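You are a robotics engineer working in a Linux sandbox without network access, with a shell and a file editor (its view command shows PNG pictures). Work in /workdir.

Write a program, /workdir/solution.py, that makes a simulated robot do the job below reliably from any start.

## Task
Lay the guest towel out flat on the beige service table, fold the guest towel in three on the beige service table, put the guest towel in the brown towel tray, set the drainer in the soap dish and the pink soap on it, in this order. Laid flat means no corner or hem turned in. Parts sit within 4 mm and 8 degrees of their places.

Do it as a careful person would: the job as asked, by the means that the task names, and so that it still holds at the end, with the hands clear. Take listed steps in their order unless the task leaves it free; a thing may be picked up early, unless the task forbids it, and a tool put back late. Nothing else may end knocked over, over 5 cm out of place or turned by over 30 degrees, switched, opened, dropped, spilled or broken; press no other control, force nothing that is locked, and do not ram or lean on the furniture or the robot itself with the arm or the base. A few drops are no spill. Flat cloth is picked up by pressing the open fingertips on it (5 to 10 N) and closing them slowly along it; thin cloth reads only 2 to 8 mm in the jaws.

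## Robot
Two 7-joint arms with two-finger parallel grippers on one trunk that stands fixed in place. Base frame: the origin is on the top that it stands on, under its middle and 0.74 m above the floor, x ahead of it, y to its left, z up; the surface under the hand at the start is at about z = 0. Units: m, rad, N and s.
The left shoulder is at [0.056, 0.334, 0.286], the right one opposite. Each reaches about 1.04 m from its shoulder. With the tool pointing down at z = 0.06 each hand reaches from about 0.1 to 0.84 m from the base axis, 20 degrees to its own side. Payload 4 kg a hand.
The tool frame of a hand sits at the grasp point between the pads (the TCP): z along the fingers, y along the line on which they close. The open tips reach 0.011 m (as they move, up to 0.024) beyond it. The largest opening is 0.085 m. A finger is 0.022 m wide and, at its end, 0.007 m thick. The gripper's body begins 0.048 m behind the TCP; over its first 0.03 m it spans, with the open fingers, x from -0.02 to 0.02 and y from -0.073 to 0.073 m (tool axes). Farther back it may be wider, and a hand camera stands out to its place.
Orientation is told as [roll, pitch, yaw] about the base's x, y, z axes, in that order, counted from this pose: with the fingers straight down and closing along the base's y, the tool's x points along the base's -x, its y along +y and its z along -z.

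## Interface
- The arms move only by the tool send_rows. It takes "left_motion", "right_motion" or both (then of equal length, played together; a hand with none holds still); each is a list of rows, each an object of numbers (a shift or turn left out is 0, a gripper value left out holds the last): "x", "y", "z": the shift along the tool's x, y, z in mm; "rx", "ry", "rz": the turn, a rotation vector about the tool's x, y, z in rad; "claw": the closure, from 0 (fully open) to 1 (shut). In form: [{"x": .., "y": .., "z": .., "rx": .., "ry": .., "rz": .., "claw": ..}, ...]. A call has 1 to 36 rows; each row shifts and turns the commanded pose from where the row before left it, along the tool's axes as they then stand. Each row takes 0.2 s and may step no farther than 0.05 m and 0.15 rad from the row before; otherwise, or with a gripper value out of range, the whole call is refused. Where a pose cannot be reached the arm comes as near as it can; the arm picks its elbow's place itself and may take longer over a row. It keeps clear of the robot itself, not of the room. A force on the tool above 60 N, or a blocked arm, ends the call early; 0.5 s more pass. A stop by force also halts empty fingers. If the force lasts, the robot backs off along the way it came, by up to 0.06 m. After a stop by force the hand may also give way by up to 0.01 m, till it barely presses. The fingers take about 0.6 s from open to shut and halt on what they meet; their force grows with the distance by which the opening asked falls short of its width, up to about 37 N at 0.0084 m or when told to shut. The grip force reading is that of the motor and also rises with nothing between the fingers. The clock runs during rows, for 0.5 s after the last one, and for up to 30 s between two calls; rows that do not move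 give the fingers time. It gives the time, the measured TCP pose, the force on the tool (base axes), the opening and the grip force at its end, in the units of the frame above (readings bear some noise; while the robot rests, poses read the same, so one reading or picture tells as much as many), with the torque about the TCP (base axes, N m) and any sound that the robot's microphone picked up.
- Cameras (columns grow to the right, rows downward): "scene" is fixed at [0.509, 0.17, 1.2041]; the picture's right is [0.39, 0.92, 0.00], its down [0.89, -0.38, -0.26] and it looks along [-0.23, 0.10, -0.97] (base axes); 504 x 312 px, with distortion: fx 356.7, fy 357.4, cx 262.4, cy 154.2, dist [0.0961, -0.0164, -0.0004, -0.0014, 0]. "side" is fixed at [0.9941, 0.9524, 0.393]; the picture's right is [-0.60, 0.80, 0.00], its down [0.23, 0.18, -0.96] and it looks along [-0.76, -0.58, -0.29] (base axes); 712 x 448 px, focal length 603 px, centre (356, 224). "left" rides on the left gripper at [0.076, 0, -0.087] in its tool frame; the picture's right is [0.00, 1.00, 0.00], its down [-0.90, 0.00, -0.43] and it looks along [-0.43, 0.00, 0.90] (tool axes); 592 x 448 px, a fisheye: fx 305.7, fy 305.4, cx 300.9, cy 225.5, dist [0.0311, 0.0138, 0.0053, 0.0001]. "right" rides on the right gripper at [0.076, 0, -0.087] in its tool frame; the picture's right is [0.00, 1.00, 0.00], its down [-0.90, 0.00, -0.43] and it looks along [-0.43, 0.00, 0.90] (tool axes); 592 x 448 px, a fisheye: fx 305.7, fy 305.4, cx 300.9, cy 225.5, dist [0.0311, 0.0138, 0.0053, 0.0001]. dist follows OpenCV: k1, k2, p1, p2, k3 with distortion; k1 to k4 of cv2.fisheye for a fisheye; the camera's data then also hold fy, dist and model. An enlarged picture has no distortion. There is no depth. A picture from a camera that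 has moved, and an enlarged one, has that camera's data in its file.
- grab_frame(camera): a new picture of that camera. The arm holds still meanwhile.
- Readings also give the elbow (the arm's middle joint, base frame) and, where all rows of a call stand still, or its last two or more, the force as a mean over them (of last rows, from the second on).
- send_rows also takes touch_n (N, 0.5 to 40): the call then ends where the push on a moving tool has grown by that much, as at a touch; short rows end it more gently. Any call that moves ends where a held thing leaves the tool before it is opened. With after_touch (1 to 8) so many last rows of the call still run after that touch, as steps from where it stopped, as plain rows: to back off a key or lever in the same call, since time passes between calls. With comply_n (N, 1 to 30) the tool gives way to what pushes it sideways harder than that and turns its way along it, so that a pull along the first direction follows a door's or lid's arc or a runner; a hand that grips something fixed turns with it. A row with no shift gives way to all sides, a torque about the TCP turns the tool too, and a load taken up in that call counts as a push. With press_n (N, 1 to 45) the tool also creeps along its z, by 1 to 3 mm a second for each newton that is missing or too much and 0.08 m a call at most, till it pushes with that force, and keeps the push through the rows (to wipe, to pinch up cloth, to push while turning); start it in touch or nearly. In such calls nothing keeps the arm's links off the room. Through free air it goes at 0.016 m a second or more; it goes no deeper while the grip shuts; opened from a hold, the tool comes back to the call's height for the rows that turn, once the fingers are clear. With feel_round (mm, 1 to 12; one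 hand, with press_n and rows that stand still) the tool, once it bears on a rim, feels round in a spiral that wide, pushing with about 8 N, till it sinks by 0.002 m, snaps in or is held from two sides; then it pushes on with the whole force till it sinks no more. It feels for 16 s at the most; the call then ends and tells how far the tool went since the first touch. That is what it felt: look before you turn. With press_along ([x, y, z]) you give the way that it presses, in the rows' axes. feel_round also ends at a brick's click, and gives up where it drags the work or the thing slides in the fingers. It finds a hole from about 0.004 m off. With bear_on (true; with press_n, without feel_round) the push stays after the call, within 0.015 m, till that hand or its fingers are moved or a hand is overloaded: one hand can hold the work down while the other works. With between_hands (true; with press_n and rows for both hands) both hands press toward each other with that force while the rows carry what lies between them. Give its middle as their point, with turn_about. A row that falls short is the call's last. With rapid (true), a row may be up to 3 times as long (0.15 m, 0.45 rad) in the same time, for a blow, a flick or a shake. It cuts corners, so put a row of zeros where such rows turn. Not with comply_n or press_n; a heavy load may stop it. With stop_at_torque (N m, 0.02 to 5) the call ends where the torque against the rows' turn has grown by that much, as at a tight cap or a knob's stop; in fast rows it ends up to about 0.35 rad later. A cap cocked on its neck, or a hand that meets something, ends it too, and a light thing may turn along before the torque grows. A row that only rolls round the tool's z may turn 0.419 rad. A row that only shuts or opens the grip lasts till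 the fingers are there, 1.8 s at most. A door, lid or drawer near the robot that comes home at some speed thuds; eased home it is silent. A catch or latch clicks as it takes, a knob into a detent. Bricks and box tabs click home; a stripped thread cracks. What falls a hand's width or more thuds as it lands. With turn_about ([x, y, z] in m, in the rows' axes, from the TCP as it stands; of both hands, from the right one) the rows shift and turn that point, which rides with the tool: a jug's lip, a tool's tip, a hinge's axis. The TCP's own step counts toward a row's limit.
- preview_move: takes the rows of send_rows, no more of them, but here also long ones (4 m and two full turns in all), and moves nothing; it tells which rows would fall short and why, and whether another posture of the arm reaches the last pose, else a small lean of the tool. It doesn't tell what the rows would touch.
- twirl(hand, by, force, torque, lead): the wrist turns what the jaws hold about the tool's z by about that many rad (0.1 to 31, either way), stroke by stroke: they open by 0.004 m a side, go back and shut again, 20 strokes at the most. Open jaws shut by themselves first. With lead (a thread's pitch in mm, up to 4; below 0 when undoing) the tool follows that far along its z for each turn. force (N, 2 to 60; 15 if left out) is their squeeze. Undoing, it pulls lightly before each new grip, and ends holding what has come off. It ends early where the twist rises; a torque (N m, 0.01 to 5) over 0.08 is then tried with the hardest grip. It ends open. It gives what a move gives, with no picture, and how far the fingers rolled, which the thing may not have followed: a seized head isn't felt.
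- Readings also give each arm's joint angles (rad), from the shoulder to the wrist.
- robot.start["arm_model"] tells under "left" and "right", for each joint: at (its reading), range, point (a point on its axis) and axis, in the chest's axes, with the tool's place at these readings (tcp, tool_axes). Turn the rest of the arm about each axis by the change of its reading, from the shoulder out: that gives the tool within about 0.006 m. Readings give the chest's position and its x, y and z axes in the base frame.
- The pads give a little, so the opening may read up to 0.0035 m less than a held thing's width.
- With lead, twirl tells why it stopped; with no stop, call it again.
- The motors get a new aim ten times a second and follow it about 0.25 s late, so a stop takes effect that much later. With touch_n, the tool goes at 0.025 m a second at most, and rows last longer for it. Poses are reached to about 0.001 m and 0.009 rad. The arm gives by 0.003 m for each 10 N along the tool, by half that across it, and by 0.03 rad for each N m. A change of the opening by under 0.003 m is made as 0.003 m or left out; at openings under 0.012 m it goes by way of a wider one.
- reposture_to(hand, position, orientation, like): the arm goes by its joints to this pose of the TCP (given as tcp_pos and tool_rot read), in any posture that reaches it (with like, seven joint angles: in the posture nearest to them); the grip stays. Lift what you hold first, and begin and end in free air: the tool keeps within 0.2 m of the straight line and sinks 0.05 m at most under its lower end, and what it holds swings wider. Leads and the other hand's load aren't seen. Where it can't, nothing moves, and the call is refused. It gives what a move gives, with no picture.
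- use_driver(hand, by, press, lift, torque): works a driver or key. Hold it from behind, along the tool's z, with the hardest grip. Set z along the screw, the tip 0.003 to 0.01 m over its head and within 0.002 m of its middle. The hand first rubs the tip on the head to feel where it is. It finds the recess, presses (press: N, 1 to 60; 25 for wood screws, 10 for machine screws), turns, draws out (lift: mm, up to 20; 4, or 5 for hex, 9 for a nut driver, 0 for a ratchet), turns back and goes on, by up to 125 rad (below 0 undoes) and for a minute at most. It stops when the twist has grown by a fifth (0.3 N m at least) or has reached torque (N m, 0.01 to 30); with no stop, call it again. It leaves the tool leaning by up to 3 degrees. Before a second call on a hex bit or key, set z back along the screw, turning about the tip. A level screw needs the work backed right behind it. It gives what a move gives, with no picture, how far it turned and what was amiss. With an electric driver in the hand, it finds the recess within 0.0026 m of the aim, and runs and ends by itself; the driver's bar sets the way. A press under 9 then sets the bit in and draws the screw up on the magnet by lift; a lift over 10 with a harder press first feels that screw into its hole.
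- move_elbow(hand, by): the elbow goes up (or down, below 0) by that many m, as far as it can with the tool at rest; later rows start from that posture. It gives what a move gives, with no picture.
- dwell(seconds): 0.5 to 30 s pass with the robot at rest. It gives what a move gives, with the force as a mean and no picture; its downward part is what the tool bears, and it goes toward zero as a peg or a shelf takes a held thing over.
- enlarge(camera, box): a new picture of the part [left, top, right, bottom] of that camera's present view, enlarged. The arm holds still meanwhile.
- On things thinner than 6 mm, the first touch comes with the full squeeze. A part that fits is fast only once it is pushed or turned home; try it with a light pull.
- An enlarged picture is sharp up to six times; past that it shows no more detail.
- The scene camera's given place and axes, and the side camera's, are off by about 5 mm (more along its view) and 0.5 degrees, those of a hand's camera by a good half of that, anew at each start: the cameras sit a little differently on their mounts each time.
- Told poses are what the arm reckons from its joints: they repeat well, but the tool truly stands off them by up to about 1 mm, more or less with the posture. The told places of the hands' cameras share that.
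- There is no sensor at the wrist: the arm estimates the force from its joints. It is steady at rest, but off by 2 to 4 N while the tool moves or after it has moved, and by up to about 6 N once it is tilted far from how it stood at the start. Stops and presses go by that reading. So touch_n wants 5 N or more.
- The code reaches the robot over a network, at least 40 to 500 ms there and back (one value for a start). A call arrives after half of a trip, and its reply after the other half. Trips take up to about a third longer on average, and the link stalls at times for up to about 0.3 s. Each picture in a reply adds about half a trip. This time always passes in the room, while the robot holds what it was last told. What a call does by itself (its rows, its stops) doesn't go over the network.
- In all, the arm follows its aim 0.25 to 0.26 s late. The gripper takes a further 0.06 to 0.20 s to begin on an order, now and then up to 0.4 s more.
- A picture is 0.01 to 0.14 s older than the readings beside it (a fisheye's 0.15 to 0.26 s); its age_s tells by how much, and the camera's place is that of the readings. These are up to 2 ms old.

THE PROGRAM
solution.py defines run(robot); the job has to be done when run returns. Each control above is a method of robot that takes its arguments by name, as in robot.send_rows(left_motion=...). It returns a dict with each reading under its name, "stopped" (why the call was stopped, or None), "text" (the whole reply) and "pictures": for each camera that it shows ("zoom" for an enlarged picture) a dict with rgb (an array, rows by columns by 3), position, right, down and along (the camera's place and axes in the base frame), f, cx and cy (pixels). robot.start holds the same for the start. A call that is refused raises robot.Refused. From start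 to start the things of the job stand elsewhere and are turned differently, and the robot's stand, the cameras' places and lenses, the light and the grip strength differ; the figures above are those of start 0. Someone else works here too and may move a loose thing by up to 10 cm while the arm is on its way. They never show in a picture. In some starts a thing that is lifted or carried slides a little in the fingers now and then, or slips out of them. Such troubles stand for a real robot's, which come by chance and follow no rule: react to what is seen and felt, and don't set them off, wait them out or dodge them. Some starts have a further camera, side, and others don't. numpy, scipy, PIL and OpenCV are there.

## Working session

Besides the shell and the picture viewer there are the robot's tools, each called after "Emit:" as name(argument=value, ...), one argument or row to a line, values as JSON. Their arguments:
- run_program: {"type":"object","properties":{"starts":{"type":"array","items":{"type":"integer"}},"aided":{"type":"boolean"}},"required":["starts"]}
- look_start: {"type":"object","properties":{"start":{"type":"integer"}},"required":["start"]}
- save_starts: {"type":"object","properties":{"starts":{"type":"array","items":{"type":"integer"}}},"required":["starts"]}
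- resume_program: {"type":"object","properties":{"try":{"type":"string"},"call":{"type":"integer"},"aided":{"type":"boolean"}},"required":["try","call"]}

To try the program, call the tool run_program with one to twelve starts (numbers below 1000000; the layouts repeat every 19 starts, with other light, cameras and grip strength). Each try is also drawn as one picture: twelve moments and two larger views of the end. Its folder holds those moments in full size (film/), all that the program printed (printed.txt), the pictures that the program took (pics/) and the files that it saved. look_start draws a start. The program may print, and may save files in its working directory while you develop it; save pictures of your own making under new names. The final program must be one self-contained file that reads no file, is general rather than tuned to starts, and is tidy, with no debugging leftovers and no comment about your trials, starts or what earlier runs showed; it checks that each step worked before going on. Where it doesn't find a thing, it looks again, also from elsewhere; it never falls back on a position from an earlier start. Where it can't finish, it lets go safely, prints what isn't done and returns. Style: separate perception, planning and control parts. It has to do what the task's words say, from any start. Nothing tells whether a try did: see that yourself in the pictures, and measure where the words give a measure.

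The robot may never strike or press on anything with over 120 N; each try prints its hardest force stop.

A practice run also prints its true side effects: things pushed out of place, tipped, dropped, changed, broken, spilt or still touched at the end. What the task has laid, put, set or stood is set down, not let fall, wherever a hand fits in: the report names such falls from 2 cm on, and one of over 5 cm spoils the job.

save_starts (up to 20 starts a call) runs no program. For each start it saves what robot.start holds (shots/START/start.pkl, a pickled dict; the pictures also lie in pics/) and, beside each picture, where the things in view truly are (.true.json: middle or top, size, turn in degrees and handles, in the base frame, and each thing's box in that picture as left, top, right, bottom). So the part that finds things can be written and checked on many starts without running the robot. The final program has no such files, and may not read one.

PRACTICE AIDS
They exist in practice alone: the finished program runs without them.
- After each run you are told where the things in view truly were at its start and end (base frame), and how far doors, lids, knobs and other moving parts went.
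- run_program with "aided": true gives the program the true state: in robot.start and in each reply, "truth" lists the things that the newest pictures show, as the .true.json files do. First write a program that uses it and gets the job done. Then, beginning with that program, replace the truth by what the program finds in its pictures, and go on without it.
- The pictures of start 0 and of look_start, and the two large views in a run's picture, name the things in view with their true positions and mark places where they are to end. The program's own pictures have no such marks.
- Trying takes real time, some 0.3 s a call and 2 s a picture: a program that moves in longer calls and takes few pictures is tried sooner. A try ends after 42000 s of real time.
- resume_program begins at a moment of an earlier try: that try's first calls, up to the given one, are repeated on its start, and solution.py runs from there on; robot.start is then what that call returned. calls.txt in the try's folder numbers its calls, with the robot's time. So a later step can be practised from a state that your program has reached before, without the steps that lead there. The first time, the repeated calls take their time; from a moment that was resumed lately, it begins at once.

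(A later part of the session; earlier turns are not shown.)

```bash
cd /workdir; ls; cat build.sh; wc -l src/* solution.py; diff -r src src_v23
```

```text
__pycache__
build.sh
dev
pics
runs
shots
solution.py
src
src_old
src_v18
src_v22
src_v23
start0
tools
view
#!/bin/bash
cd /workdir; cat src/*.py "$@" > solution.py; python3 -m py_compile solution.py && wc -l solution.py
   157 src/00_head.py
    73 src/10_camera.py
   122 src/11_things.py
   170 src/12_towel.py
   190 src/20_kinematics.py
   199 src/22_table.py
   329 src/24_planner.py
   146 src/30_control.py
   425 src/40_job.py
  1809 solution.py
  3620 total
diff -r src/11_things.py src_v23/11_things.py
19,22d18
< def square(size):
<     return np.ones((size, size), np.uint8)
< 
< 
30,31c26
<     unclipped = red < red.max() - 0.03
<     tint = chroma(logs) - np.median(chroma(logs)[unclipped & (red >= np.median(red[unclipped]))], 0)
---
>     tint = chroma(logs) - np.median(chroma(logs)[red >= np.median(red)], 0)
39d33
<     near_pink = cv2.dilate(cv2.erode(pink, square(3)), square(81))
44c38
<               "soap": np.maximum(pink, (0.5 + 0.25 * near_pink) * glare * (1 - wood))}[name]
---
>               "soap": np.maximum(pink, 0.75 * glare * (1 - wood))}[name]
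diff -r src/12_towel.py src_v23/12_towel.py
9a10,13
> def square(size):
>     return np.ones((size, size), np.uint8)
> 
> 
```

```bash
cd /workdir; cat src/40_job.py
```

```text
# ======================================================================================
# The job: looking about
# ======================================================================================

class Lookout:
    """Takes the cameras to where they see well, and keeps the places of the things up to date."""

    def __init__(self, hands, planner):
        self.hands, self.planner, self.things = hands, planner, planner.things
        self.camera_errors = {}

    def view(self, camera):
        return View(self.hands.picture(camera), self.camera_errors.get(camera, np.zeros(2)))

    def _look(self, plan):
        if plan is None:
            raise Setback("found no place to look from")
        self.hands.move(plan["approach"])
        return self.view(*plan["camera"])

    def look_over(self, box, margin):
        return self._look(self.planner.look(ring(box.corners(margin), 0.04)))

    def find(self, view, name, near, reach, strictness=1.0):
        """The thing's box within reach of a place in this view, or None."""
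        if name == "tub":
            heap = Outline.find(view, HEAP_IN_TUB)
            return heap and standing_at(self.things, name, heap.box.centre, heap.box.angle)
        box, match = find_box(view, name, standing_at(self.things, name, near, 0.0), reach)
        return standing_at(self.things, name, box.centre, box.angle) if match > strictness * LEAST_MATCH[name] else None

    def _guesses(self, name):
        """Where a large thing may be: where it was, where the scene camera shows it, or anywhere in reach."""
        if name in self.things:
            yield self.things[name]
        for x, y in itertools.product((0.45, 0.15), (0.55, 0.2, -0.2, -0.55)):
            shown = self.find(self.view("scene"), name, np.array([0.35, 0.0]), 0.65, strictness=0.7)
            if shown is not None:
                yield shown
            yield Box(np.array([x, y]), 0.0, 0.3, 0.3)

    def locate(self, name):
        """Find a large thing with a hand's camera."""
        for box in self._guesses(name):
            for _ in range(3):
                view = self.look_over(box, 0.04)
                box = self.find(view, name, box.centre, 0.25)
                if box is None:
                    break
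                if view.shows(at_height(ring(box.corners(0.01)), box.top)).mean() > 0.9:
                    self.things[name] = box
                    return box
        raise Setback(f"the {name} is not in sight")

    def see_towel(self, region, z):
        """The towel's whole outline, from a look at the region or at wherever it shows."""
        for attempt in range(4):
            outline = Outline.find(self.look_over(region, 0.03 + 0.03 * attempt), z)
            if outline is not None and outline.seen.all():
                return outline
            outline = outline or Outline.find(self.view("scene"), z)
            region = outline.box if outline else region
        raise Setback("the towel is not in sight")

    def _calibrate(self, hand, name):
        """Learn how the hand's camera sits from two opposite looks at a small thing."""
        box, views, boxes = self.things[name], [], []
        for turn in (math.pi / 2, -math.pi / 2):
            views.append(self._look(self.planner.close_look(hand, box, easy_yaw(hand, box.centre) + turn)))
            boxes.append(self.find(views[-1], name, box.centre, 0.03))
        if all(boxes) and norm(boxes[0].centre - boxes[1].centre) < 0.02:
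            self.camera_errors[hand] = camera_error(views, boxes)

    def inspect(self, hand, name):
        """Measure a small thing from close above; where it is gone, look for it from farther off."""
        box = self.things.get(name)
        for attempt in range(6):
            if box is None:
                tray = self.things["soap tray"]
                box = self.find(self.look_over(tray, 0.04 + 0.025 * attempt), name, tray.centre, 0.12 + 0.04 * attempt)
                continue
            guess = self.things[name] = box
            yaw = nearest_turn(box.angle, easy_yaw(hand, box.centre))
            box = self.find(self._look(self.planner.close_look(hand, box, yaw)), name, box.centre, 0.12)
            if box is not None and hand not in self.camera_errors:
                self.things[name] = box
                self._calibrate(hand, name)
            elif box is not None and norm(box.centre - guess.centre) < 0.015 and abs(box.top - guess.top) < 0.003:
                self.things[name] = box
                return box
        raise Setback(f"the {name} is not in sight")


# ======================================================================================
# The job: the towel
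# ======================================================================================

class TowelWork:
    """Each step looks at the towel and does the next thing that it needs."""

    def __init__(self, hands, planner, lookout):
        self.hands, self.lookout, self.things = hands, lookout, planner.things
        self.planner = ClothPlanner(planner)
        self.region = None
        self.last_held, self.areas = np.zeros((0, 2)), []
        self.folds, self.inward, self.stowings = 0, 0.0, 0
        self.leeway, self.overlaps, self.doubted, self.stuck = 1.0, 0, np.full(2, np.inf), False

    def step(self):
        """True once the towel lies folded in the tray."""
        towel = self.lookout.see_towel(self.region or self.lookout.locate("tub"),
                                       PARCEL_IN_TRAY if self.stowings else CLOTH_THICKNESS)
        self.region = self.region and towel.box
        if self.folds == 2:
            self.inward = nearest_turn(towel.box.angle + math.pi / 2, self.inward)
        if self.folds and not self._is_neat(towel):
            print("The fold is untidy; laying the towel out again.")
            self.leeway += 0.2
            self._start_over()
        if self.folds == 2:
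            if self.lookout.locate("towel tray").distance(towel.points).max() < 0.005 * (self.stowings - 1):
                return True
            self._stow(towel)
        elif self.folds == 1:
            if not self._fold(towel, self.inward + math.pi):
                self._bring_within_reach(towel)
        else:
            homeward = nearest_turn(towel.box.angle, bearing(-towel.centre))
            if not (self._lies_flat(towel) and (self._fold(towel, homeward) or self._fold(towel, homeward + math.pi))):
                self._spread(towel)
        return False

    def _start_over(self):
        self.folds, self.stowings, self.areas, self.last_held = 0, 0, [], np.zeros((0, 2))

    def _no_way(self, what):
        """The setback for a missing plan: try once more from the rest posture, then lay the towel out anew."""
        if self.stuck:
            self._start_over()
        self.stuck = not self.stuck
        return Setback("found no way to " + what)

    def _lies_flat(self, towel):
        if not towel.is_flat():
            return False
        clear = min(self.things[name].distance(towel.points).min() for name in STANDING) > -0.003 * self.overlaps
        self.overlaps += not clear
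        return clear

    def _is_neat(self, towel):
        """Whether the folded towel is a rectangle of the right size whose hem has not curled back."""
        box = towel.rectangle(self.inward)
        flaws = [(box.length - TOWEL_LENGTH * (3 - self.folds) / 3) / 0.024, (box.width - TOWEL_WIDTH - 0.012) / 0.024,
                 np.abs(box.distance(towel.points)).max() / 0.022]
        if np.abs(flaws).max() > self.leeway:
            return False
        flap = towel.flap_length(self.inward, contrast=4.0 if self.stowings else 3.0)
        whole_flap = TOWEL_LENGTH - box.length if self.folds == 1 else box.length
        return flap is None or whole_flap - flap < 0.038 * self.leeway

    def _take_hold(self, towel, plan):
        """Look closely at each grip, pinch and lift. Returns the plan to go on with."""
        hands, holders = self.hands, list(plan["touch"])
        hands.move(plan["approach"])
        shifts = {hand: towel.shift_to(self.lookout.view(hand), plan["touch"][hand][0, XY]) for hand in holders}
        if all(shift is not None for shift in shifts.values()):
            plan = shifted_plan(plan, shifts)
        elif norm(towel.centre - self.doubted) > 0.01:
            self.doubted = towel.centre
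            raise Setback("the towel is not where it was seen")
        hands.move(plan["descend"])
        if any(hands.lower(hand, altered(plan["touch"][hand][0], z=-0.002)) > 0.037 for hand in holders):
            raise Setback("a finger landed on something hard")
        hands.pinch(holders)
        hands.tighten(holders)
        hands.move(plan["lift"])
        if not all(map(hands.holds, holders)):
            raise Setback("a pinch came up empty")
        self.region, self.stuck = towel.box, False
        return plan

    def _set_down(self, plan):
        """Carry the towel to its place and let go. Tells whether every grip held till then."""
        self.hands.move(plan["carry"])
        holders = [hand for hand in plan["carry"] if self.hands.holds(hand)]
        self.last_held = np.array([self.hands.place(hand)[XY] for hand in holders]).reshape(-1, 2)
        self.hands.move({hand: poses[0] for hand, poses in plan["release"].items()})
        self.hands.move({hand: poses[1:] for hand, poses in plan["release"].items()})
        return len(holders) == len(plan["carry"])

    def _drag_out(self, hold, plan):
        """Lay the hanging towel down, and note where it should then be."""
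        last_rows = np.mean([poses[-2:, XY] for poses in plan["carry"].values()], 0)
        way = unit(last_rows[1] - last_rows[0])
        self.region = Box(last_rows[1] + way * (GATHERED - hold.hang) / 2, bearing(way),
                          hold.hang + GATHERED, 2 * hold.footprint[0, 1])
        self._set_down(plan)

    def _holds_for(self, towel):
        """Ways to lift a towel that is not flat yet, the most promising first."""
        yield from bunch_holds(towel, self.things["tub"].centre, self.things["tub"].angle)
        if len(self.areas) >= 4 and max(self.areas[-3:]) < 1.05 * max(self.areas[:-3]):
            self.areas = []
        else:
            yield from pair_holds(towel, self.last_held)[:14]
        yield from tip_holds(towel, self.last_held)
        yield from bunch_holds(towel, towel.centre, towel.box.angle)

    def _pull_taut(self, hold, plan):
        """Part the hands till the towel is taut; the distance tells how it hangs."""
        hands = self.hands
        if all(map(hands.holds, HANDS)):
            hands.feel(plan["pull"], force=7.0)
        holders = [hand for hand in HANDS if hands.holds(hand)]
        if not holders:
            raise Slip("the towel slipped out of the fingers")
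        taut = norm(hands.place("left") - hands.place("right")) - 0.006
        if len(holders) == 2:
            spans = np.minimum(taut, (taut, hold.span, SPANS[0]))
            choices = [Hold((), span, hang_for(span), neat=True) for span in spans]
        else:
            choices = [replace(ONE_HANDED, hang=hang) for hang in (ONE_HANDED.hang, 0.35, 0.25)]
        for hold in choices:
            plan = self.planner.lay_held(holders, hold)
            if plan is not None:
                if len(holders) == 1:
                    hands.move(plan["approach"])
                hands.move(plan["hoist"])
                return hold, plan
        raise Setback("found no way to lay the towel down")

    def _spread(self, towel):
        self.areas.append(towel.area)
        for hold in self._holds_for(towel):
            plan = self.planner.lay(hold, self.planner.spreading_places(hold))
            if plan is not None:
                self.hands.move(self._take_hold(towel, plan)["hoist"])
                if hold.slack or not all(map(self.hands.holds, plan["hoist"])):
                    hold, plan = self._pull_taut(hold, plan)
                self._drag_out(hold, plan)
                return
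        raise Setback("found no way to take hold of the towel")

    def _fold(self, towel, inward):
        """Fold over the end from which an angle points into the towel; False if the hands can't."""
        grips, box = edge_grips(*towel.end_corners(inward)), towel.rectangle(inward)
        reach = box.length + 0.002 if self.folds else 2 * TOWEL_LENGTH / 3 - 0.022
        plan = self.planner.fold(grips, reach, self.folds + 1)
        if plan is None:
            return False
        held = self._set_down(self._take_hold(towel, plan))
        self.folds, self.inward = (self.folds + 1) * held, box.angle
        length = TOWEL_LENGTH * (3 - self.folds) / 3
        self.region = replace(box, centre=box.world(((box.length - length) / 2, 0.0)), length=length + 0.04)
        return True

    def _bring_within_reach(self, towel):
        """Lay the half folded towel down where its other end can be folded."""
        hold = fold_edge_hold(towel, self.inward)
        plan = self.planner.lay(hold, self.planner.folding_places(hold))
        if plan is None:
            raise self._no_way("make the second fold")
        self.hands.move(self._take_hold(towel, plan)["hoist"])
        self._drag_out(hold, plan)
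        self.inward = self.region.angle + math.pi

    def _stow(self, towel):
        for turn in (math.pi / 2, -math.pi / 2):
            hold = parcel_hold(towel, self.inward + turn)
            plan = self.planner.lay(hold, self.planner.tray_places(), TRAY_FLOOR)
            if plan is not None:
                plan = self._take_hold(towel, plan)
                self.stowings += 1
                self.hands.move(plan["hoist"])
                self._drag_out(hold, plan)
                self.inward = self.region.angle + math.pi - turn
                return
        raise self._no_way("carry the towel to the tray")


# ======================================================================================
# The job: the drainer and the soap
# ======================================================================================

class SoapWork:
    """Each step measures the parts and sets the next one in its place."""

    def __init__(self, hands, planner, lookout):
        self.hands, self.planner, self.lookout, self.things = hands, planner, lookout, planner.things
        self.hand = self.drainer_home = None
        self.drainer_is_in = False

    def step(self):
        """True once the drainer is in the dish with the soap square on it."""
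        things = self.things
        if self.hand is None:
            tray = self.lookout.locate("soap tray")
            hand = min(HANDS, key=lambda hand: norm(BASES[hand] - tray.centre))
            for name in SMALL:
                self.lookout.inspect(hand, name)
            self.hand, self.drainer_home = hand, things["drainer"]
        drainer = self.lookout.inspect(self.hand, "drainer")
        self.drainer_is_in &= sits_on(drainer, things["dish"], 0.008, 0.12)
        if self.drainer_is_in:
            if sits_on(self.lookout.inspect(self.hand, "soap"), drainer, 0.002, 0.07):
                return True
            self._transfer("soap", drainer)
        elif things["dish"].distance(ring(drainer.corners(), 0.01)).min() < 0:
            self._transfer("drainer", self.drainer_home, exactly=False)
        else:
            self._transfer("drainer", self.lookout.inspect(self.hand, "dish"))
            self.drainer_is_in = True
        return False

    def _grip(self, name, plan):
        hands, hand, thing = self.hands, self.hand, self.things[name]
        hands.move(plan["approach"])
        hands.move(plan["over"])
        seen = self.lookout.find(self.lookout.view(hand), name, thing.centre, 0.02)
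        if seen is None or not sits_on(seen, thing, 0.009, 0.15):
            raise Setback(f"the {name} is not where it was seen")
        hands.move(plan["descend"])
        hands.feel(plan["touch"])
        if hands.place(hand)[Z] > plan["touch"][hand][0, Z] + 0.004:
            raise Setback(f"a finger touched something beside the {name}")
        hands.set_gap([hand], 0.0)
        if abs(hands.opening(hand) - plan["grip"][hand][0, GAP]) > 0.008:
            raise Setback(f"the fingers did not get the {name}")

    def _transfer(self, name, place, exactly=True):
        """Set a thing down at a box's place. If it comes to stand too high or too low, take it back."""
        hands, hand = self.hands, self.hand
        goal = standing_at(self.things, name, place.centre, place.angle)
        plan = self.planner.transfer(hand, name, goal)
        if plan is None:
            raise Setback(f"found no way to take the {name}")
        self._grip(name, plan)
        grip, carry, put = (altered(plan[part][hand], gap=0.0) for part in ("grip", "carry", "put"))
        hands.move({hand: carry}, step=0.02)
        height = hands.lower(hand, put[0])
        if exactly and not -0.003 < height < 0.0075:
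            hands.move({hand: [carry[1], carry[0], altered(grip[0], rise=CARRY_ROOM)]}, step=0.02)
            raise Setback(f"the {name} did not come to stand in its place")
        hands.set_gap([hand], plan["release"][hand][0, GAP])
        hands.move({hand: plan["release"][hand][1]})
        self.things[name] = goal


# ======================================================================================
# The job as a whole
# ======================================================================================

class Job:
    def __init__(self, robot):
        self.hands = Hands(robot)
        self.planner = Planner(self.hands, things={})
        self.lookout = Lookout(self.hands, self.planner)
        self.towel = TowelWork(self.hands, self.planner, self.lookout)
        self.soap = SoapWork(self.hands, self.planner, self.lookout)

    def survey(self):
        self.take_rest_posture()
        for name in STANDING:
            self.lookout.locate(name)
        return True

    def take_rest_posture(self):
        for hand in HANDS[::-1]:
            self.hands.reposture(hand, rest_pose(hand), self.planner.rest_joints[hand])

    def let_go(self):
        """Set down what is held, open the hands and bring them to rest, as far as each can be done."""
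        hands = self.hands

        def lower():
            holders = [hand for hand in HANDS if hands.holds(hand)]
            high = {h: air_pose(h, p[XY], HOVER, p[YAW], 0.0)
                    for h, p in hands.aim.items() if h in holders and p[Z] > HOVER}
            if high:
                hands.move(high)
            for hand in holders:
                hands.feel({hand: altered(hands.aim[hand], z=0.008)})

        def open_fingers():
            hands.move({h: altered(p, gap=p[GAP] or np.clip(hands.opening(h) + 0.012, CORNER_GAP, OPEN))
                        for h, p in hands.aim.items()})

        def rise():
            hands.move({h: altered(p, z=max(p[Z], HOVER + 0.03)) for h, p in hands.aim.items()})

        def retreat():
            plan = self.planner.retreat()
            if plan is not None:
                hands.move(plan["approach"])

        for part in (lower, open_fingers, rise, retreat, self.take_rest_posture):
            with contextlib.suppress(Setback):
                part()

    def persist(self, step, tries):
        """Repeat a step till it finds its work done; after any trouble, let go and begin anew."""
        for _ in range(tries):
            try:
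                if step():
                    return True
            except Exception as trouble:
                print("Trying again:", trouble)
                self.let_go()
        return False

    def undone(self, towel_done, soap_done):
        tasks = ["lay the towel out flat", "fold it in three", "put it in the tray", "set the drainer in the dish",
                 "set the soap on the drainer"]
        return tasks[3 + self.soap.drainer_is_in + soap_done if towel_done else self.towel.folds:]


def run(robot):
    job = Job(robot)
    towel_done = job.persist(job.survey, 3) and job.persist(job.towel.step, 60)
    soap_done = towel_done and job.persist(job.soap.step, 20)
    job.let_go()
    undone = job.undone(towel_done, soap_done)
    print("Not done: " + "; ".join(undone) if undone else "The job is done.")
```

```bash
cd /workdir; cat src/00_head.py src/10_camera.py src/11_things.py
```

```text
"""Lay out, fold and stow the guest towel, then stack the drainer and the soap in the dish.

Parts: geometry, perception (pictures to places), planning (places to hand paths),
control (hand paths to robot calls) and the job, which runs and checks the steps.
Units are m, rad and N, in the base frame.
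"""
import contextlib
import itertools
import math
from dataclasses import dataclass, replace

import cv2
import numpy as np
from scipy import ndimage, optimize
from scipy.spatial import ConvexHull, cKDTree
from scipy.spatial.transform import Rotation

HANDS = ("left", "right")
BASES = {"left": np.array([0.06, 0.33]), "right": np.array([0.06, -0.33])}
OPEN = 0.085

# Length, width and height of the things.
TOWEL_LENGTH, TOWEL_WIDTH = 0.45, 0.27
SIZES = {
    "tub": (0.26, 0.135, 0.065),
    "towel tray": (0.35, 0.23, 0.022),
    "soap tray": (0.26, 0.14, 0.012),
    "dish": (0.11, 0.07, 0.016),
    "drainer": (0.097, 0.057, 0.02),
    "soap": (0.066, 0.042, 0.022),
}
STANDING, SMALL = ("tub", "towel tray", "soap tray"), ("dish", "drainer", "soap")
TRAY_FLOOR, DISH_DEPTH = 0.004, 0.011


class Setback(Exception):
    """A step did not go as planned; the job looks again and tries anew."""


# ======================================================================================
# Geometry
# ======================================================================================

# A hand's pose is a vector: the place of its shut fingertips, yaw, lean and the gap between the
# pads. The lean is the level direction in which the fingers point, scaled by their tilt.
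XY, Z, YAW, LEAN, GAP = slice(0, 2), 2, 3, slice(4, 6), 6
FINGERS_DOWN = np.diag([-1.0, 1.0, -1.0])
TCP_TO_TIP = 0.0245


def heading(angle):
    return np.stack([np.cos(angle), np.sin(angle)], -1)


def bearing(vector):
    return np.arctan2(vector[..., 1], vector[..., 0])


def norm(vector):
    return np.linalg.norm(vector, axis=-1)


def unit(vector):
    return vector / np.maximum(norm(vector), 1e-9)[..., None]


def normal(vector):
    return np.stack([-vector[..., 1], vector[..., 0]], -1)


def turned(vector, angle):
    angle = np.asarray(angle)[..., None]
    return np.cos(angle) * vector + np.sin(angle) * normal(vector)


def cross(a, b):
    return a[..., 0] * b[..., 1] - a[..., 1] * b[..., 0]


def nearest_turn(angle, reference, period=math.pi):
    """The angle, shifted by whole periods to lie nearest to the reference."""
    return angle + period * np.round((reference - angle) / period)


def at_height(xy, z):
    xy = np.asarray(xy, float)
    return np.stack(np.broadcast_arrays(xy[..., 0], xy[..., 1], z), -1)


def turn_matrices(rotation_vectors):
    flat = Rotation.from_rotvec(np.reshape(rotation_vectors, (-1, 3))).as_matrix()
    return flat.reshape(np.shape(rotation_vectors)[:-1] + (3, 3))


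def pose(xy, z, yaw, gap, lean=(0.0, 0.0)):
    xy, lean = np.asarray(xy, float), np.asarray(lean, float)
    parts = xy[..., 0], xy[..., 1], z, yaw, lean[..., 0], lean[..., 1], gap
    return np.stack(np.broadcast_arrays(*parts), -1).astype(float)


def altered(poses, shift=(0.0, 0.0), rise=0.0, turn=0.0, z=None, gap=None):
    """A copy of the poses, shifted and turned, or with another height or gap."""
    return pose(poses[..., XY] + shift, poses[..., Z] + rise if z is None else z,
                poses[..., YAW] + turn, poses[..., GAP] if gap is None else gap, poses[..., LEAN])


def tool_axes(poses):
    """The tool's x, y and z axes, as columns."""
    lean = turn_matrices(at_height(-normal(poses[..., LEAN]), 0.0))
    return lean @ turn_matrices(poses[..., YAW, None] * [0, 0, 1]) @ FINGERS_DOWN


def tip_rise(gap):
    """How far the fingertips draw back as they swing open on their links."""
    return 0.0569 - np.sqrt(0.05715 ** 2 - (gap / 2 - 0.0053) ** 2)


@dataclass(frozen=True)
class Box:
    """An upright box; its length lies along the angle."""
    centre: np.ndarray
    angle: float
    length: float
    width: float
    top: float = 0.0

    def world(self, local):
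        along = heading(self.angle)
        return self.centre + np.asarray(local) @ np.array([along, normal(along)])

    def local(self, xy):
        along = heading(self.angle)
        return (np.asarray(xy)[..., :2] - self.centre) @ np.array([along, normal(along)]).T

    def corners(self, margin=0.0):
        half = np.array([self.length, self.width]) / 2 + margin
        return self.world(half * [(1, 1), (-1, 1), (-1, -1), (1, -1)])

    def distance(self, xy):
        """Level distance from the outline, below zero inside."""
        out = np.abs(self.local(xy)) - (self.length / 2, self.width / 2)
        return norm(np.maximum(out, 0)) + np.minimum(out.max(-1), 0)


def rim_walls(box, thickness=0.004):
    """The four walls of an open box."""
    corners = box.corners(-thickness / 2)
    return [Box((a + b) / 2, bearing(b - a), norm(b - a), thickness, box.top)
            for a, b in zip(corners, np.roll(corners, -1, 0))]


def ring(corners, step=0.02):
    """Points all along the sides of a polygon."""
    corners = np.asarray(corners, float)
    sides = zip(corners, np.roll(corners, -1, 0))
    return np.vstack([np.linspace(a, b, max(1, math.ceil(norm(b - a) / step)), endpoint=False)
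                      for a, b in sides])


# ======================================================================================
# Perception: cameras
# ======================================================================================

def clear_of_fingers(x, y):
    """Whether a hand camera's picture point, in focal lengths, is clear of the open fingers."""
    finger = (np.abs(x) > 0.30) & (y > 0.10 + 0.7 * np.maximum(np.abs(x) - 0.47, 0))
    return ~finger & (y < 0.5)


class View:
    """A picture with the geometry of its camera."""

    def __init__(self, picture, error=(0.0, 0.0)):
        self.rgb = np.asarray(picture["rgb"])[..., :3].astype(np.float32)
        left, _, right = np.linalg.svd(np.array([picture[k] for k in ("right", "down", "along")], float))
        self.axes = left @ right
        self.place = np.array(picture["position"], float) - error @ self.axes[:2]
        self.focal = np.array([picture["f"], picture.get("fy") or picture["f"]], float)
        self.centre = np.array([picture["cx"], picture["cy"]], float)
        self.size = np.array(self.rgb.shape[1::-1])
        self.fisheye = picture.get("model") == "fisheye"
        self.bend = np.zeros(5) if picture.get("dist") is None else np.array(picture["dist"], float)

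    def _distort(self, flat):
        square = np.minimum((flat ** 2).sum(-1, keepdims=True), 3.0)
        if self.fisheye:
            return flat * np.polyval([*self.bend[3::-1], 1], square)
        k1, k2, p1, p2, k3 = self.bend
        skew = np.array([p2, p1])
        return flat * (np.polyval([k3, k2, k1, 1], square) + 2 * (flat @ skew)[..., None]) + square * skew

    def project(self, points):
        local = (np.asarray(points) - self.place) @ self.axes.T
        if self.fisheye:
            flat = unit(local[..., :2]) * np.arctan2(norm(local[..., :2]), local[..., 2])[..., None]
        else:
            flat = local[..., :2] / np.maximum(local[..., 2:], 1e-6)
        return self._distort(flat) * self.focal + self.centre

    def on_plane(self, pixels, z):
        """Where the pixels' rays meet the level plane at that height."""
        flat = seen = (np.asarray(pixels, float) - self.centre) / self.focal
        for _ in range(12):
            flat = flat + 0.8 * (seen - self._distort(flat))
        if self.fisheye:
            flat = unit(flat) * np.tan(np.minimum(norm(flat), 1.5))[..., None]
        rays = at_height(flat, 1.0) @ self.axes
        return self.place[XY] + rays[..., XY] * ((z - self.place[Z]) / np.minimum(rays[..., Z], -0.05))[..., None]

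    def usable(self, pixels, border=3):
        inside = ((pixels >= border) & (pixels <= self.size - 1 - border)).all(-1)
        flat = (pixels - self.centre) / self.focal
        return inside & clear_of_fingers(flat[..., 0], flat[..., 1]) if self.fisheye else inside

    def shows(self, points):
        return self.usable(self.project(points))

    def sample(self, image, points):
        """The image's values at the points of a grid in the room."""
        pixels = self.project(points).astype(np.float32)
        return cv2.remap(image, pixels[..., 0], pixels[..., 1], cv2.INTER_LINEAR, borderMode=cv2.BORDER_REPLICATE)


def camera_error(views, boxes):
    """How far a camera's told place is off, to its right and down, from two looks at one box."""
    slides = []
    for view, box in zip(views, boxes):
        sight = at_height(box.centre, box.top) - view.place
        slides.append(view.axes[:2, XY] - np.outer(view.axes[:2, Z], sight[XY] / sight[Z]))
    return np.linalg.solve((slides[0] - slides[1]).T, boxes[0].centre - boxes[1].centre)


# ======================================================================================
# Perception: the rigid things
# ======================================================================================

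# Hue and least strength of each colour, in the plane of log red and log blue over green,
# counted from the colour of the table top.
COLOURS = {"wood": (-1.08, 0.14), "pink": (0.25, 0.08), "brown": (-0.15, 0.04), "blue": (2.3, 0.09),
           "teal": (3.0, 0.15)}
ROUNDING = {"soap": 0.004}
LEAST_MATCH = {"towel tray": 0.45, "soap tray": 0.4, "dish": 0.52, "drainer": 0.42, "soap": 0.45}


def ramp(value, low, high):
    return np.clip((value - low) / (high - low), 0, 1)


def square(size):
    return np.ones((size, size), np.uint8)


def chroma(logs):
    return logs[..., [0, 2]] - logs[..., [1]]


def evidence(logs, name):
    """For each pixel, from 1 where it looks like the thing to -1 where like its ground; 0 can't tell."""
    red = logs[..., 0]
    unclipped = red < red.max() - 0.03
    tint = chroma(logs) - np.median(chroma(logs)[unclipped & (red >= np.median(red[unclipped]))], 0)
    glare = ramp(red, red.max() - 0.2, red.max() - 0.1)

    def like(colour):
        hue, least = COLOURS[colour]
        return ramp(tint @ heading(hue) - 0.8 * np.abs(tint @ normal(heading(hue))), least / 2, 1.5 * least)

    blue, wood, pink = like("blue") * (1 - glare), like("wood"), like("pink")
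    near_pink = cv2.dilate(cv2.erode(pink, square(3)), square(81))
    chance = {"towel tray": np.maximum(like("brown"), 0.5 * like("teal")),
              "soap tray": blue,
              "dish": (1 - blue) * (1 - 0.6 * wood),
              "drainer": np.maximum(wood, 0.5 * pink),
              "soap": np.maximum(pink, (0.5 + 0.25 * near_pink) * glare * (1 - wood))}[name]
    return ((2 * chance - 1) * (logs.max(-1) > np.median(red) - 1.6)).astype(np.float32)


def rough_place(view, signs, shape, reach):
    """The best match of a box's border within reach of where the shape stands, and its score."""
    cell, band = shape.width / 24, shape.width / 8
    half = math.ceil(norm(shape.corners(band)[0] - shape.centre) / cell)
    patch = cell * np.moveaxis(np.mgrid[-half:half + 1, -half:half + 1], 0, -1)
    count = half + math.ceil(reach / cell)
    cells = at_height(shape.centre + cell * np.moveaxis(np.mgrid[-count:count + 1, -count:count + 1], 0, -1), shape.top)
    plan = view.sample(signs, cells) * view.shows(cells)
    matches = []
    for angle in np.arange(0, math.pi, math.pi / 45):
        distance = replace(shape, centre=np.zeros(2), angle=angle).distance(patch)
        inner, outer = (distance < 0) & (distance > -band), (distance > 0) & (distance < band)
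        scores = cv2.matchTemplate(plan, (inner / inner.sum() - outer / outer.sum()).astype(np.float32), cv2.TM_CCORR)
        row, column = np.unravel_index(scores.argmax(), scores.shape)
        matches.append((replace(shape, centre=cells[row + half, column + half, XY], angle=angle), scores.max() / 2))
    return max(matches, key=lambda match: match[1])


def border_steps(view, image, box, name, blur):
    """How much each of the image's channels falls across the box's silhouette, all along it."""
    corners, offsets, rounding = box.corners(), np.linspace(-2.2, 2.2, 10), ROUNDING.get(name, 0.0)
    sides = np.roll(corners, -1, 0) - corners
    outward = -normal(unit(sides))
    facing = ((view.place[XY] - corners) * outward).sum(-1) > 0
    z = box.top - np.where(facing, SIZES[name][2] - rounding, rounding)
    along = corners + np.linspace(0.1, 0.9, 25)[:, None, None] * sides
    points = at_height(along + blur * offsets[:, None, None, None] * outward, z).reshape(len(offsets), -1, 3)
    weights = -offsets * np.exp(-offsets ** 2 / 2)
    steps = np.tensordot(2 * weights / np.abs(weights).sum(), np.atleast_3d(view.sample(image, points)), 1)
    return steps * view.shows(points).all(0)[:, None]


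def best_nearby(box, rate, step):
    """The box, shifted, turned and scaled a little so that it rates best.

    The scale takes up the error of the camera's told place along its view.
    """
    def nudged(steps):
        turn, growth = 2 * step * steps[2:] / box.length
        scale = 1 + 0.06 * math.tanh(growth / 0.06)
        return Box(box.centre + step * steps[:2], box.angle + turn, scale * box.length, scale * box.width, box.top)

    options = {"initial_simplex": np.vstack([np.zeros(4), np.eye(4)]), "xatol": 0.02}
    best = optimize.minimize(lambda steps: -rate(nudged(steps)), np.zeros(4), method="Nelder-Mead", options=options)
    return nudged(best.x)


def find_box(view, name, shape, reach):
    """The thing's box within reach of where the shape stands, and from 0 to 1 how well it matches."""
    logs = np.log(cv2.GaussianBlur(view.rgb, (0, 0), 0.8) + 6)
    signs, colours = evidence(logs, name), np.ascontiguousarray(chroma(logs))
    box, _ = rough_place(view, signs, shape, reach)
    wide, fine = box.width / 14, max(0.0015, 1.5 * norm(view.place - at_height(box.centre, box.top)) / view.focal[0])

    def match(box):
        return border_steps(view, signs, box, name, wide).mean() / 2

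    box = best_nearby(box, match, wide)
    box = best_nearby(box, lambda box: np.tanh(norm(border_steps(view, colours, box, name, fine)) / 0.5).mean(), fine)
    return box, match(box)


def standing_at(things, name, centre, angle):
    """A thing's box at a place, as high as it stands on what is there."""
    floors = {"soap tray": TRAY_FLOOR, "towel tray": TRAY_FLOOR} if name in SMALL else {}
    if name in SMALL[1:] and "dish" in things:
        floors["dish"] = things["dish"].top - DISH_DEPTH
    if name == "soap" and "drainer" in things:
        floors["drainer"] = things["drainer"].top
    floor = max((z for below, z in floors.items() if things[below].distance(centre) < 0), default=0.0)
    return Box(centre, angle, *SIZES[name][:2], floor + SIZES[name][2])


def sits_on(box, base, shift, turn):
    return norm(box.centre - base.centre) < shift and abs(nearest_turn(box.angle - base.angle, 0.0)) < turn
```

```bash
cd /workdir; cat src/12_towel.py src/30_control.py
```

```text
# ======================================================================================
# Perception: the towel
# ======================================================================================

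CLOTH_THICKNESS, HEAP_IN_TUB, PARCEL_IN_TRAY = 0.005, 0.045, 0.019


def cloth_mask(rgb, zoom):
    """The teal pixels, whatever their brightness, out to where the colour has half faded."""
    red, green, blue = cv2.split(cv2.resize(cv2.GaussianBlur(rgb, (0, 0), 0.7), None, fx=zoom, fy=zoom))
    tint = green - red
    teal = ((blue - green < 0.5 * tint) & (tint > 0.11 * (green + red + 12))).astype(np.uint8)
    teal = cv2.morphologyEx(teal, cv2.MORPH_OPEN, square(5))
    strong = 2 * tint > cv2.dilate(tint, square(13)) + cv2.erode(tint, square(13))
    return cv2.erode(teal, square(5)) | (cv2.dilate(teal, square(7)) & strong)


@dataclass(frozen=True)
class Tip:
    """A pointed place of an outline, with the directions of the two edges that leave it."""
    index: int
    place: np.ndarray
    ahead: np.ndarray
    behind: np.ndarray
    bluntness: float
    waviness: float

    @property
    def angle(self):
        return math.acos(np.clip(self.ahead @ self.behind, -1, 1))

    @property
    def inward(self):
        return unit(self.ahead + self.behind)

    @property
    def crispness(self):
        """From 0 to 1: how much it looks like a corner that lies flat and alone."""
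        flaws = [(self.angle - math.pi / 2) / 0.22, max(self.bluntness - 0.004, 0) / 0.002,
                 max(self.waviness - 0.0008, 0) / 0.0006]
        return math.exp(-np.square(flaws).sum() / 2)


class Outline:
    """The towel's silhouette on a level plane: a point every millimetre, anticlockwise."""

    def __init__(self, points, z, view):
        self.points, self.z, self.view = points, z, view
        self.seen = view.shows(at_height(points, z))
        self.polygon = points.astype(np.float32)
        self.area = cv2.contourArea(self.polygon)
        self.centre = points.mean(0)
        centre, sides, degrees = cv2.minAreaRect(self.polygon)
        self.box = Box(np.array(centre), math.radians(degrees + 90 * (sides[1] > sides[0])), max(sides), min(sides))

    @classmethod
    def find(cls, view, z):
        """The outline of the largest patch of cloth in a view, or None."""
        zoom = 2
        patches = cv2.findContours(cloth_mask(view.rgb, zoom), cv2.RETR_EXTERNAL, cv2.CHAIN_APPROX_NONE)[0]
        patch = max(patches, key=cv2.contourArea, default=None)
        if patch is None or cv2.contourArea(patch) < 1000:
            return None
        pixels = ndimage.gaussian_filter1d((patch[:, 0] + 0.5) / zoom - 0.5, 2.5, axis=0, mode="wrap")
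        points = view.on_plane(pixels, z)
        if cross(points, np.roll(points, -1, 0)).sum() < 0:
            points = points[::-1]
        points = np.vstack([points, points[:1]])
        run = np.r_[0, np.cumsum(norm(np.diff(points, axis=0)))]
        points = np.stack([np.interp(np.arange(0, run[-1], 0.001), run, axis) for axis in points.T], -1)
        return cls(points, z, view) if len(points) > 200 else None

    def depth(self, xy):
        """How far a point lies inside the outline."""
        return cv2.pointPolygonTest(self.polygon, (float(xy[0]), float(xy[1])), True)

    def stretch(self, first, last):
        """The points from one index on to another."""
        return self.points[(first + np.arange((last - first) % len(self.points) + 1)) % len(self.points)]

    def tips(self):
        back, on = self.points - np.roll(self.points, 22, 0), np.roll(self.points, -22, 0) - self.points
        turn = np.arctan2(cross(back, on), (back * on).sum(-1))
        tips = []
        for i in np.flatnonzero((turn > 0.6) & (turn == ndimage.maximum_filter1d(turn, 41, mode="wrap"))):
            edges = self.stretch(i + 8, i + 42), self.stretch(i - 42, i - 8)[::-1]
            (a, ahead), (b, behind) = lines = [fit_line(edge) for edge in edges]
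            place = meeting(a, ahead, b, behind)
            bluntness = norm(self.points - place).min()
            waviness = max(np.abs(cross(way, edge - point)).max() for edge, (point, way) in zip(edges, lines))
            tips.append(Tip(i, place if bluntness < 0.006 else self.points[i], ahead, behind, bluntness, waviness))
        return tips

    def is_flat(self):
        """Whether it is the whole rectangle, with no corner or hem turned in."""
        tips = self.tips()
        if len(tips) < 4 or self.area < 0.955 * TOWEL_LENGTH * TOWEL_WIDTH:
            return False
        corners = [min(tips, key=lambda tip: norm(tip.place - corner)) for corner in self.box.corners()]
        places = np.array([tip.place for tip in corners])
        sides = norm(places - np.roll(places, -1, 0)) / ([TOWEL_LENGTH, TOWEL_WIDTH] * 2)
        crisp = all(abs(tip.angle - math.pi / 2) < 0.28 and tip.bluntness < 0.0065 for tip in corners)
        return crisp and 0.95 < sides.min() and sides.max() < 1.08

    def rectangle(self, angle):
        """The rectangle that its edges follow, with the length about along an angle."""
        frame = Box(self.box.centre, nearest_turn(self.box.angle, angle, math.pi / 2), 0.0, 0.0)
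        low, high = np.percentile(frame.local(self.points), (8, 92), axis=0)
        return Box(frame.world((low + high) / 2), frame.angle, *(high - low))

    def end_corners(self, inward):
        """The two corners, anticlockwise, of the end from which an angle points into the towel."""
        places = np.array([tip.place for tip in self.tips()]).reshape(-1, 2)
        return [min(places[norm(places - corner) < 0.025], key=lambda place: norm(place - corner), default=corner)
                for corner in self.rectangle(inward).corners()[1:3]]

    def flap_length(self, inward, contrast):
        """How far the nearest dark line of a hem lies from the fold; None where none has that contrast."""
        box = self.rectangle(inward)
        along = np.arange(0.03 - box.length / 2, box.length / 2 - 0.02, 0.001)
        across = np.arange(0.012 - box.width / 2, box.width / 2 - 0.012, 0.004)
        grid = at_height(box.world(np.stack(np.meshgrid(along, across), -1)), self.z + CLOTH_THICKNESS)
        logs = np.log(cv2.GaussianBlur(self.view.rgb[..., 1:].mean(-1), (0, 0), 0.7) + 6)
        lines = ndimage.gaussian_filter(self.view.sample(logs, grid), (1, 2), order=(0, 2))
        lines = np.clip(lines / (np.median(np.abs(lines), 1, keepdims=True) + 1e-9), -3, 6)
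        length, searched = None, len(along)
        while searched > 10:
            path, strength = strongest_seam(lines[:, :searched])
            if strength < contrast:
                break
            length, searched = along[min(path)] + box.length / 2, min(path) - 10
        return length

    def shift_to(self, view, near, reach=0.07):
        """The shift that lays the part near a place on what a later view shows, or None if none does."""
        later = Outline.find(view, self.z)
        if later is None or not later.seen.any():
            return None
        if self.depth(near) > 0.035:
            return np.zeros(2) if later.depth(near) > 0.015 else None
        part = self.points[::4][norm(self.points[::4] - near) < reach]
        shifts = (np.indices((31, 31)).reshape(2, -1).T - 15) * 0.0015
        gaps = cKDTree(later.points[later.seen]).query(part + shifts[:, None], distance_upper_bound=0.02)[0]
        costs = np.minimum(gaps, 0.008).mean(1) + 0.03 * norm(shifts)
        return shifts[costs.argmin()] if costs.min() < 0.005 else None


def strongest_seam(values):
    """The columns of the unbroken path down through the rows with the highest mean, and that mean."""
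    totals = [values[0]]
    for row in values[1:]:
        totals.append(row + ndimage.grey_dilation(totals[-1], structure=[-1.0, 0.0, -1.0]))
    path = [totals[-1].argmax()]
    for row in totals[-2::-1]:
        steps = np.abs(np.arange(len(row)) - path[-1])
        path.append(np.where(steps <= 1, row - steps, -np.inf).argmax())
    return path, totals[-1].max() / len(values)


def fit_line(points):
    """A point on the best straight line, and its direction from the first point to the last."""
    middle = points.mean(0)
    direction = np.linalg.svd(points - middle, full_matrices=False)[2][0]
    return middle, direction * math.copysign(1, direction @ (points[-1] - points[0]))


def meeting(a, a_direction, b, b_direction):
    return a + a_direction * cross(b - a, b_direction) / (cross(a_direction, b_direction) or 1e-9)


# ======================================================================================
# Control
# ======================================================================================

class Slip(Setback):
    """What a hand held has left it."""


class Hands:
    """Drives the hands through poses and checks that they arrive."""

    def __init__(self, robot):
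        self.robot, self.reading = robot, robot.start
        self.aim = {}
        for hand in HANDS:
            wrist = self.joints(hand)[6] * (1 if hand == "right" else -1)
            self.aim[hand] = self._measured(hand, easy_yaw(hand, self.place(hand)[XY]) + wrist,
                                            min(self.opening(hand), OPEN))

    def _turn(self, hand):
        return Rotation.from_euler("xyz", self.reading[hand + "_tool_rot"]).as_matrix()

    def place(self, hand):
        return np.array(self.reading[hand + "_tcp_pos"]) - TCP_TO_TIP * self._turn(hand)[:, 2]

    def joints(self, hand):
        return np.array(self.reading[hand + "_joint angles"])

    def opening(self, hand):
        return self.reading[hand + "_opening"]

    def holds(self, hand):
        return self.aim[hand][GAP] < self.opening(hand) - 0.001

    def _measured(self, hand, near_yaw, gap):
        turn = self._turn(hand)
        lean = unit(-turn[:2, 2]) * math.acos(min(1.0, turn[2, 2]))
        upright = turn_matrices(at_height(normal(lean), 0.0)) @ turn
        yaw = nearest_turn(bearing(upright[:2, 0]), near_yaw, 2 * math.pi)
        return pose(self.place(hand)[XY], self.place(hand)[Z], yaw, gap, lean)

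    def _aim_at_measured(self, hands):
        for hand in hands:
            self.aim[hand] = self._measured(hand, self.aim[hand][YAW], self.aim[hand][GAP])

    def _call(self, name, **arguments):
        try:
            reply = getattr(self.robot, name)(**arguments)
        except self.robot.Refused as refusal:
            raise Setback(f"{name} was refused: {refusal}") from None
        if "left_tcp_pos" in reply:
            self.reading = reply
        return reply

    @staticmethod
    def _row(start, end):
        axes, end_axes = tool_axes(start), tool_axes(end)
        shift = 1000 * axes.T @ ((end - start)[:3] - TCP_TO_TIP * (end_axes - axes)[:, 2])
        turn = Rotation.from_matrix(axes.T @ end_axes).as_rotvec()
        row = dict(zip(("x", "y", "z", "rx", "ry", "rz"), map(float, np.r_[shift, turn])))
        if abs(end[GAP] - start[GAP]) > 1e-6:
            row["claw"] = float(np.clip(1 - end[GAP] / OPEN, 0, 1))
        return row

    def _send(self, rows, **options):
        """Rows are steps, so each call counts them from where the hands are measured to be."""
        motions = {hand + "_motion": list(map(self._row, [self.aim[hand], *poses], poses))
                   for hand, poses in rows.items()}
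        reply = self._call("send_rows", **motions, **options)
        for hand, poses in rows.items():
            last = poses[-1] if not reply["stopped"] else poses[norm(poses[:, :3] - self.place(hand)).argmin()]
            self.aim[hand] = self._measured(hand, last[YAW], last[GAP])
        return reply

    def _rows(self, paths, step):
        paths = {hand: np.atleast_2d(path) for hand, path in paths.items()}
        rows, starts = {hand: [] for hand in paths}, self.aim
        for k in range(max(map(len, paths.values()))):
            ends = {hand: path[min(k, len(path) - 1)] for hand, path in paths.items()}
            count = max(1, math.ceil(max(rows_between(starts[h], ends[h], step) for h in ends) - 0.03))
            for hand in ends:
                rows[hand] += list(np.linspace(starts[hand], ends[hand], count + 1)[1:])
            starts = ends
        return {hand: np.array(poses) for hand, poses in rows.items()}

    def move(self, paths, step=0.041):
        """Pass through the waypoints, both hands in step; go on while one still holds on."""
        rows = self._rows(paths, step)
        while True:
            part = {hand: poses[:36] for hand, poses in rows.items()}
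            reply = self._send(part)
            misses = np.max([norm(part[h][:, :3] - self.place(h)) for h in part], 0)
            done = len(misses)
            if "left the tool" in (reply["stopped"] or ""):
                if not any(map(self.holds, part)):
                    raise Slip("the load slipped out of the fingers")
                done = misses.argmin() + 1
            elif reply["stopped"] or misses[-1] > 0.025:
                raise Setback(reply["stopped"] or "a hand fell short")
            if done >= max(map(len, rows.values())):
                return
            rows = self._rows({hand: poses[done:] for hand, poses in rows.items()}, 1.09 * step)

    def feel(self, ends, force=6.0):
        """Go slowly towards the poses; tell whether a force ended it."""
        rows = {hand: poses[:36] for hand, poses in self._rows(ends, 0.005).items()}
        return bool(self._send(rows, touch_n=force)["stopped"])

    def pinch(self, hands, force=6.0, stages=2):
        """Shut the fingers while their tips keep pressing down."""
        shares = np.linspace(1, 0, stages + 1)[1:]
        rows = {hand: altered(self.aim[hand], gap=self.aim[hand][GAP] * shares) for hand in hands}
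        reply = self._send(rows, press_n=force, press_along=[0, 0, 1])
        if reply["stopped"]:
            raise Setback(reply["stopped"])

    def tighten(self, hands):
        """Where the fingers have stalled with a weak grip, ease them and shut them once more."""
        for _ in range(3):
            weak = [hand for hand in hands if self.reading[hand + "_grasp_force"] < 12 and self.holds(hand)]
            if weak:
                self.set_gap(weak, 0.013)
                self.set_gap(weak, 0.0)

    def lower(self, hand, target):
        """Lower the hand till it or its load stands; returns how far above the target that is."""
        self.feel({hand: altered(target, rise=-0.01)})
        return self.place(hand)[Z] - target[Z]

    def set_gap(self, hands, gap):
        self.move({hand: altered(self.aim[hand], gap=gap) for hand in hands})

    def reposture(self, hand, target, joints):
        axes = tool_axes(target)
        reply = self._call("reposture_to", hand=hand, like=list(map(float, joints)),
                           position=(target[:3] - TCP_TO_TIP * axes[:, 2]).tolist(),
                           orientation=Rotation.from_matrix(axes @ FINGERS_DOWN).as_euler("xyz").tolist())
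        self.aim[hand] = altered(target, gap=self.aim[hand][GAP])
        if reply["stopped"] or norm(target[:3] - self.place(hand)) > 0.015:
            self._aim_at_measured([hand])
            raise Setback(reply["stopped"] or "the arm did not reach its posture")

    def picture(self, camera):
        return self._call("grab_frame", camera=camera)["pictures"][camera]
```

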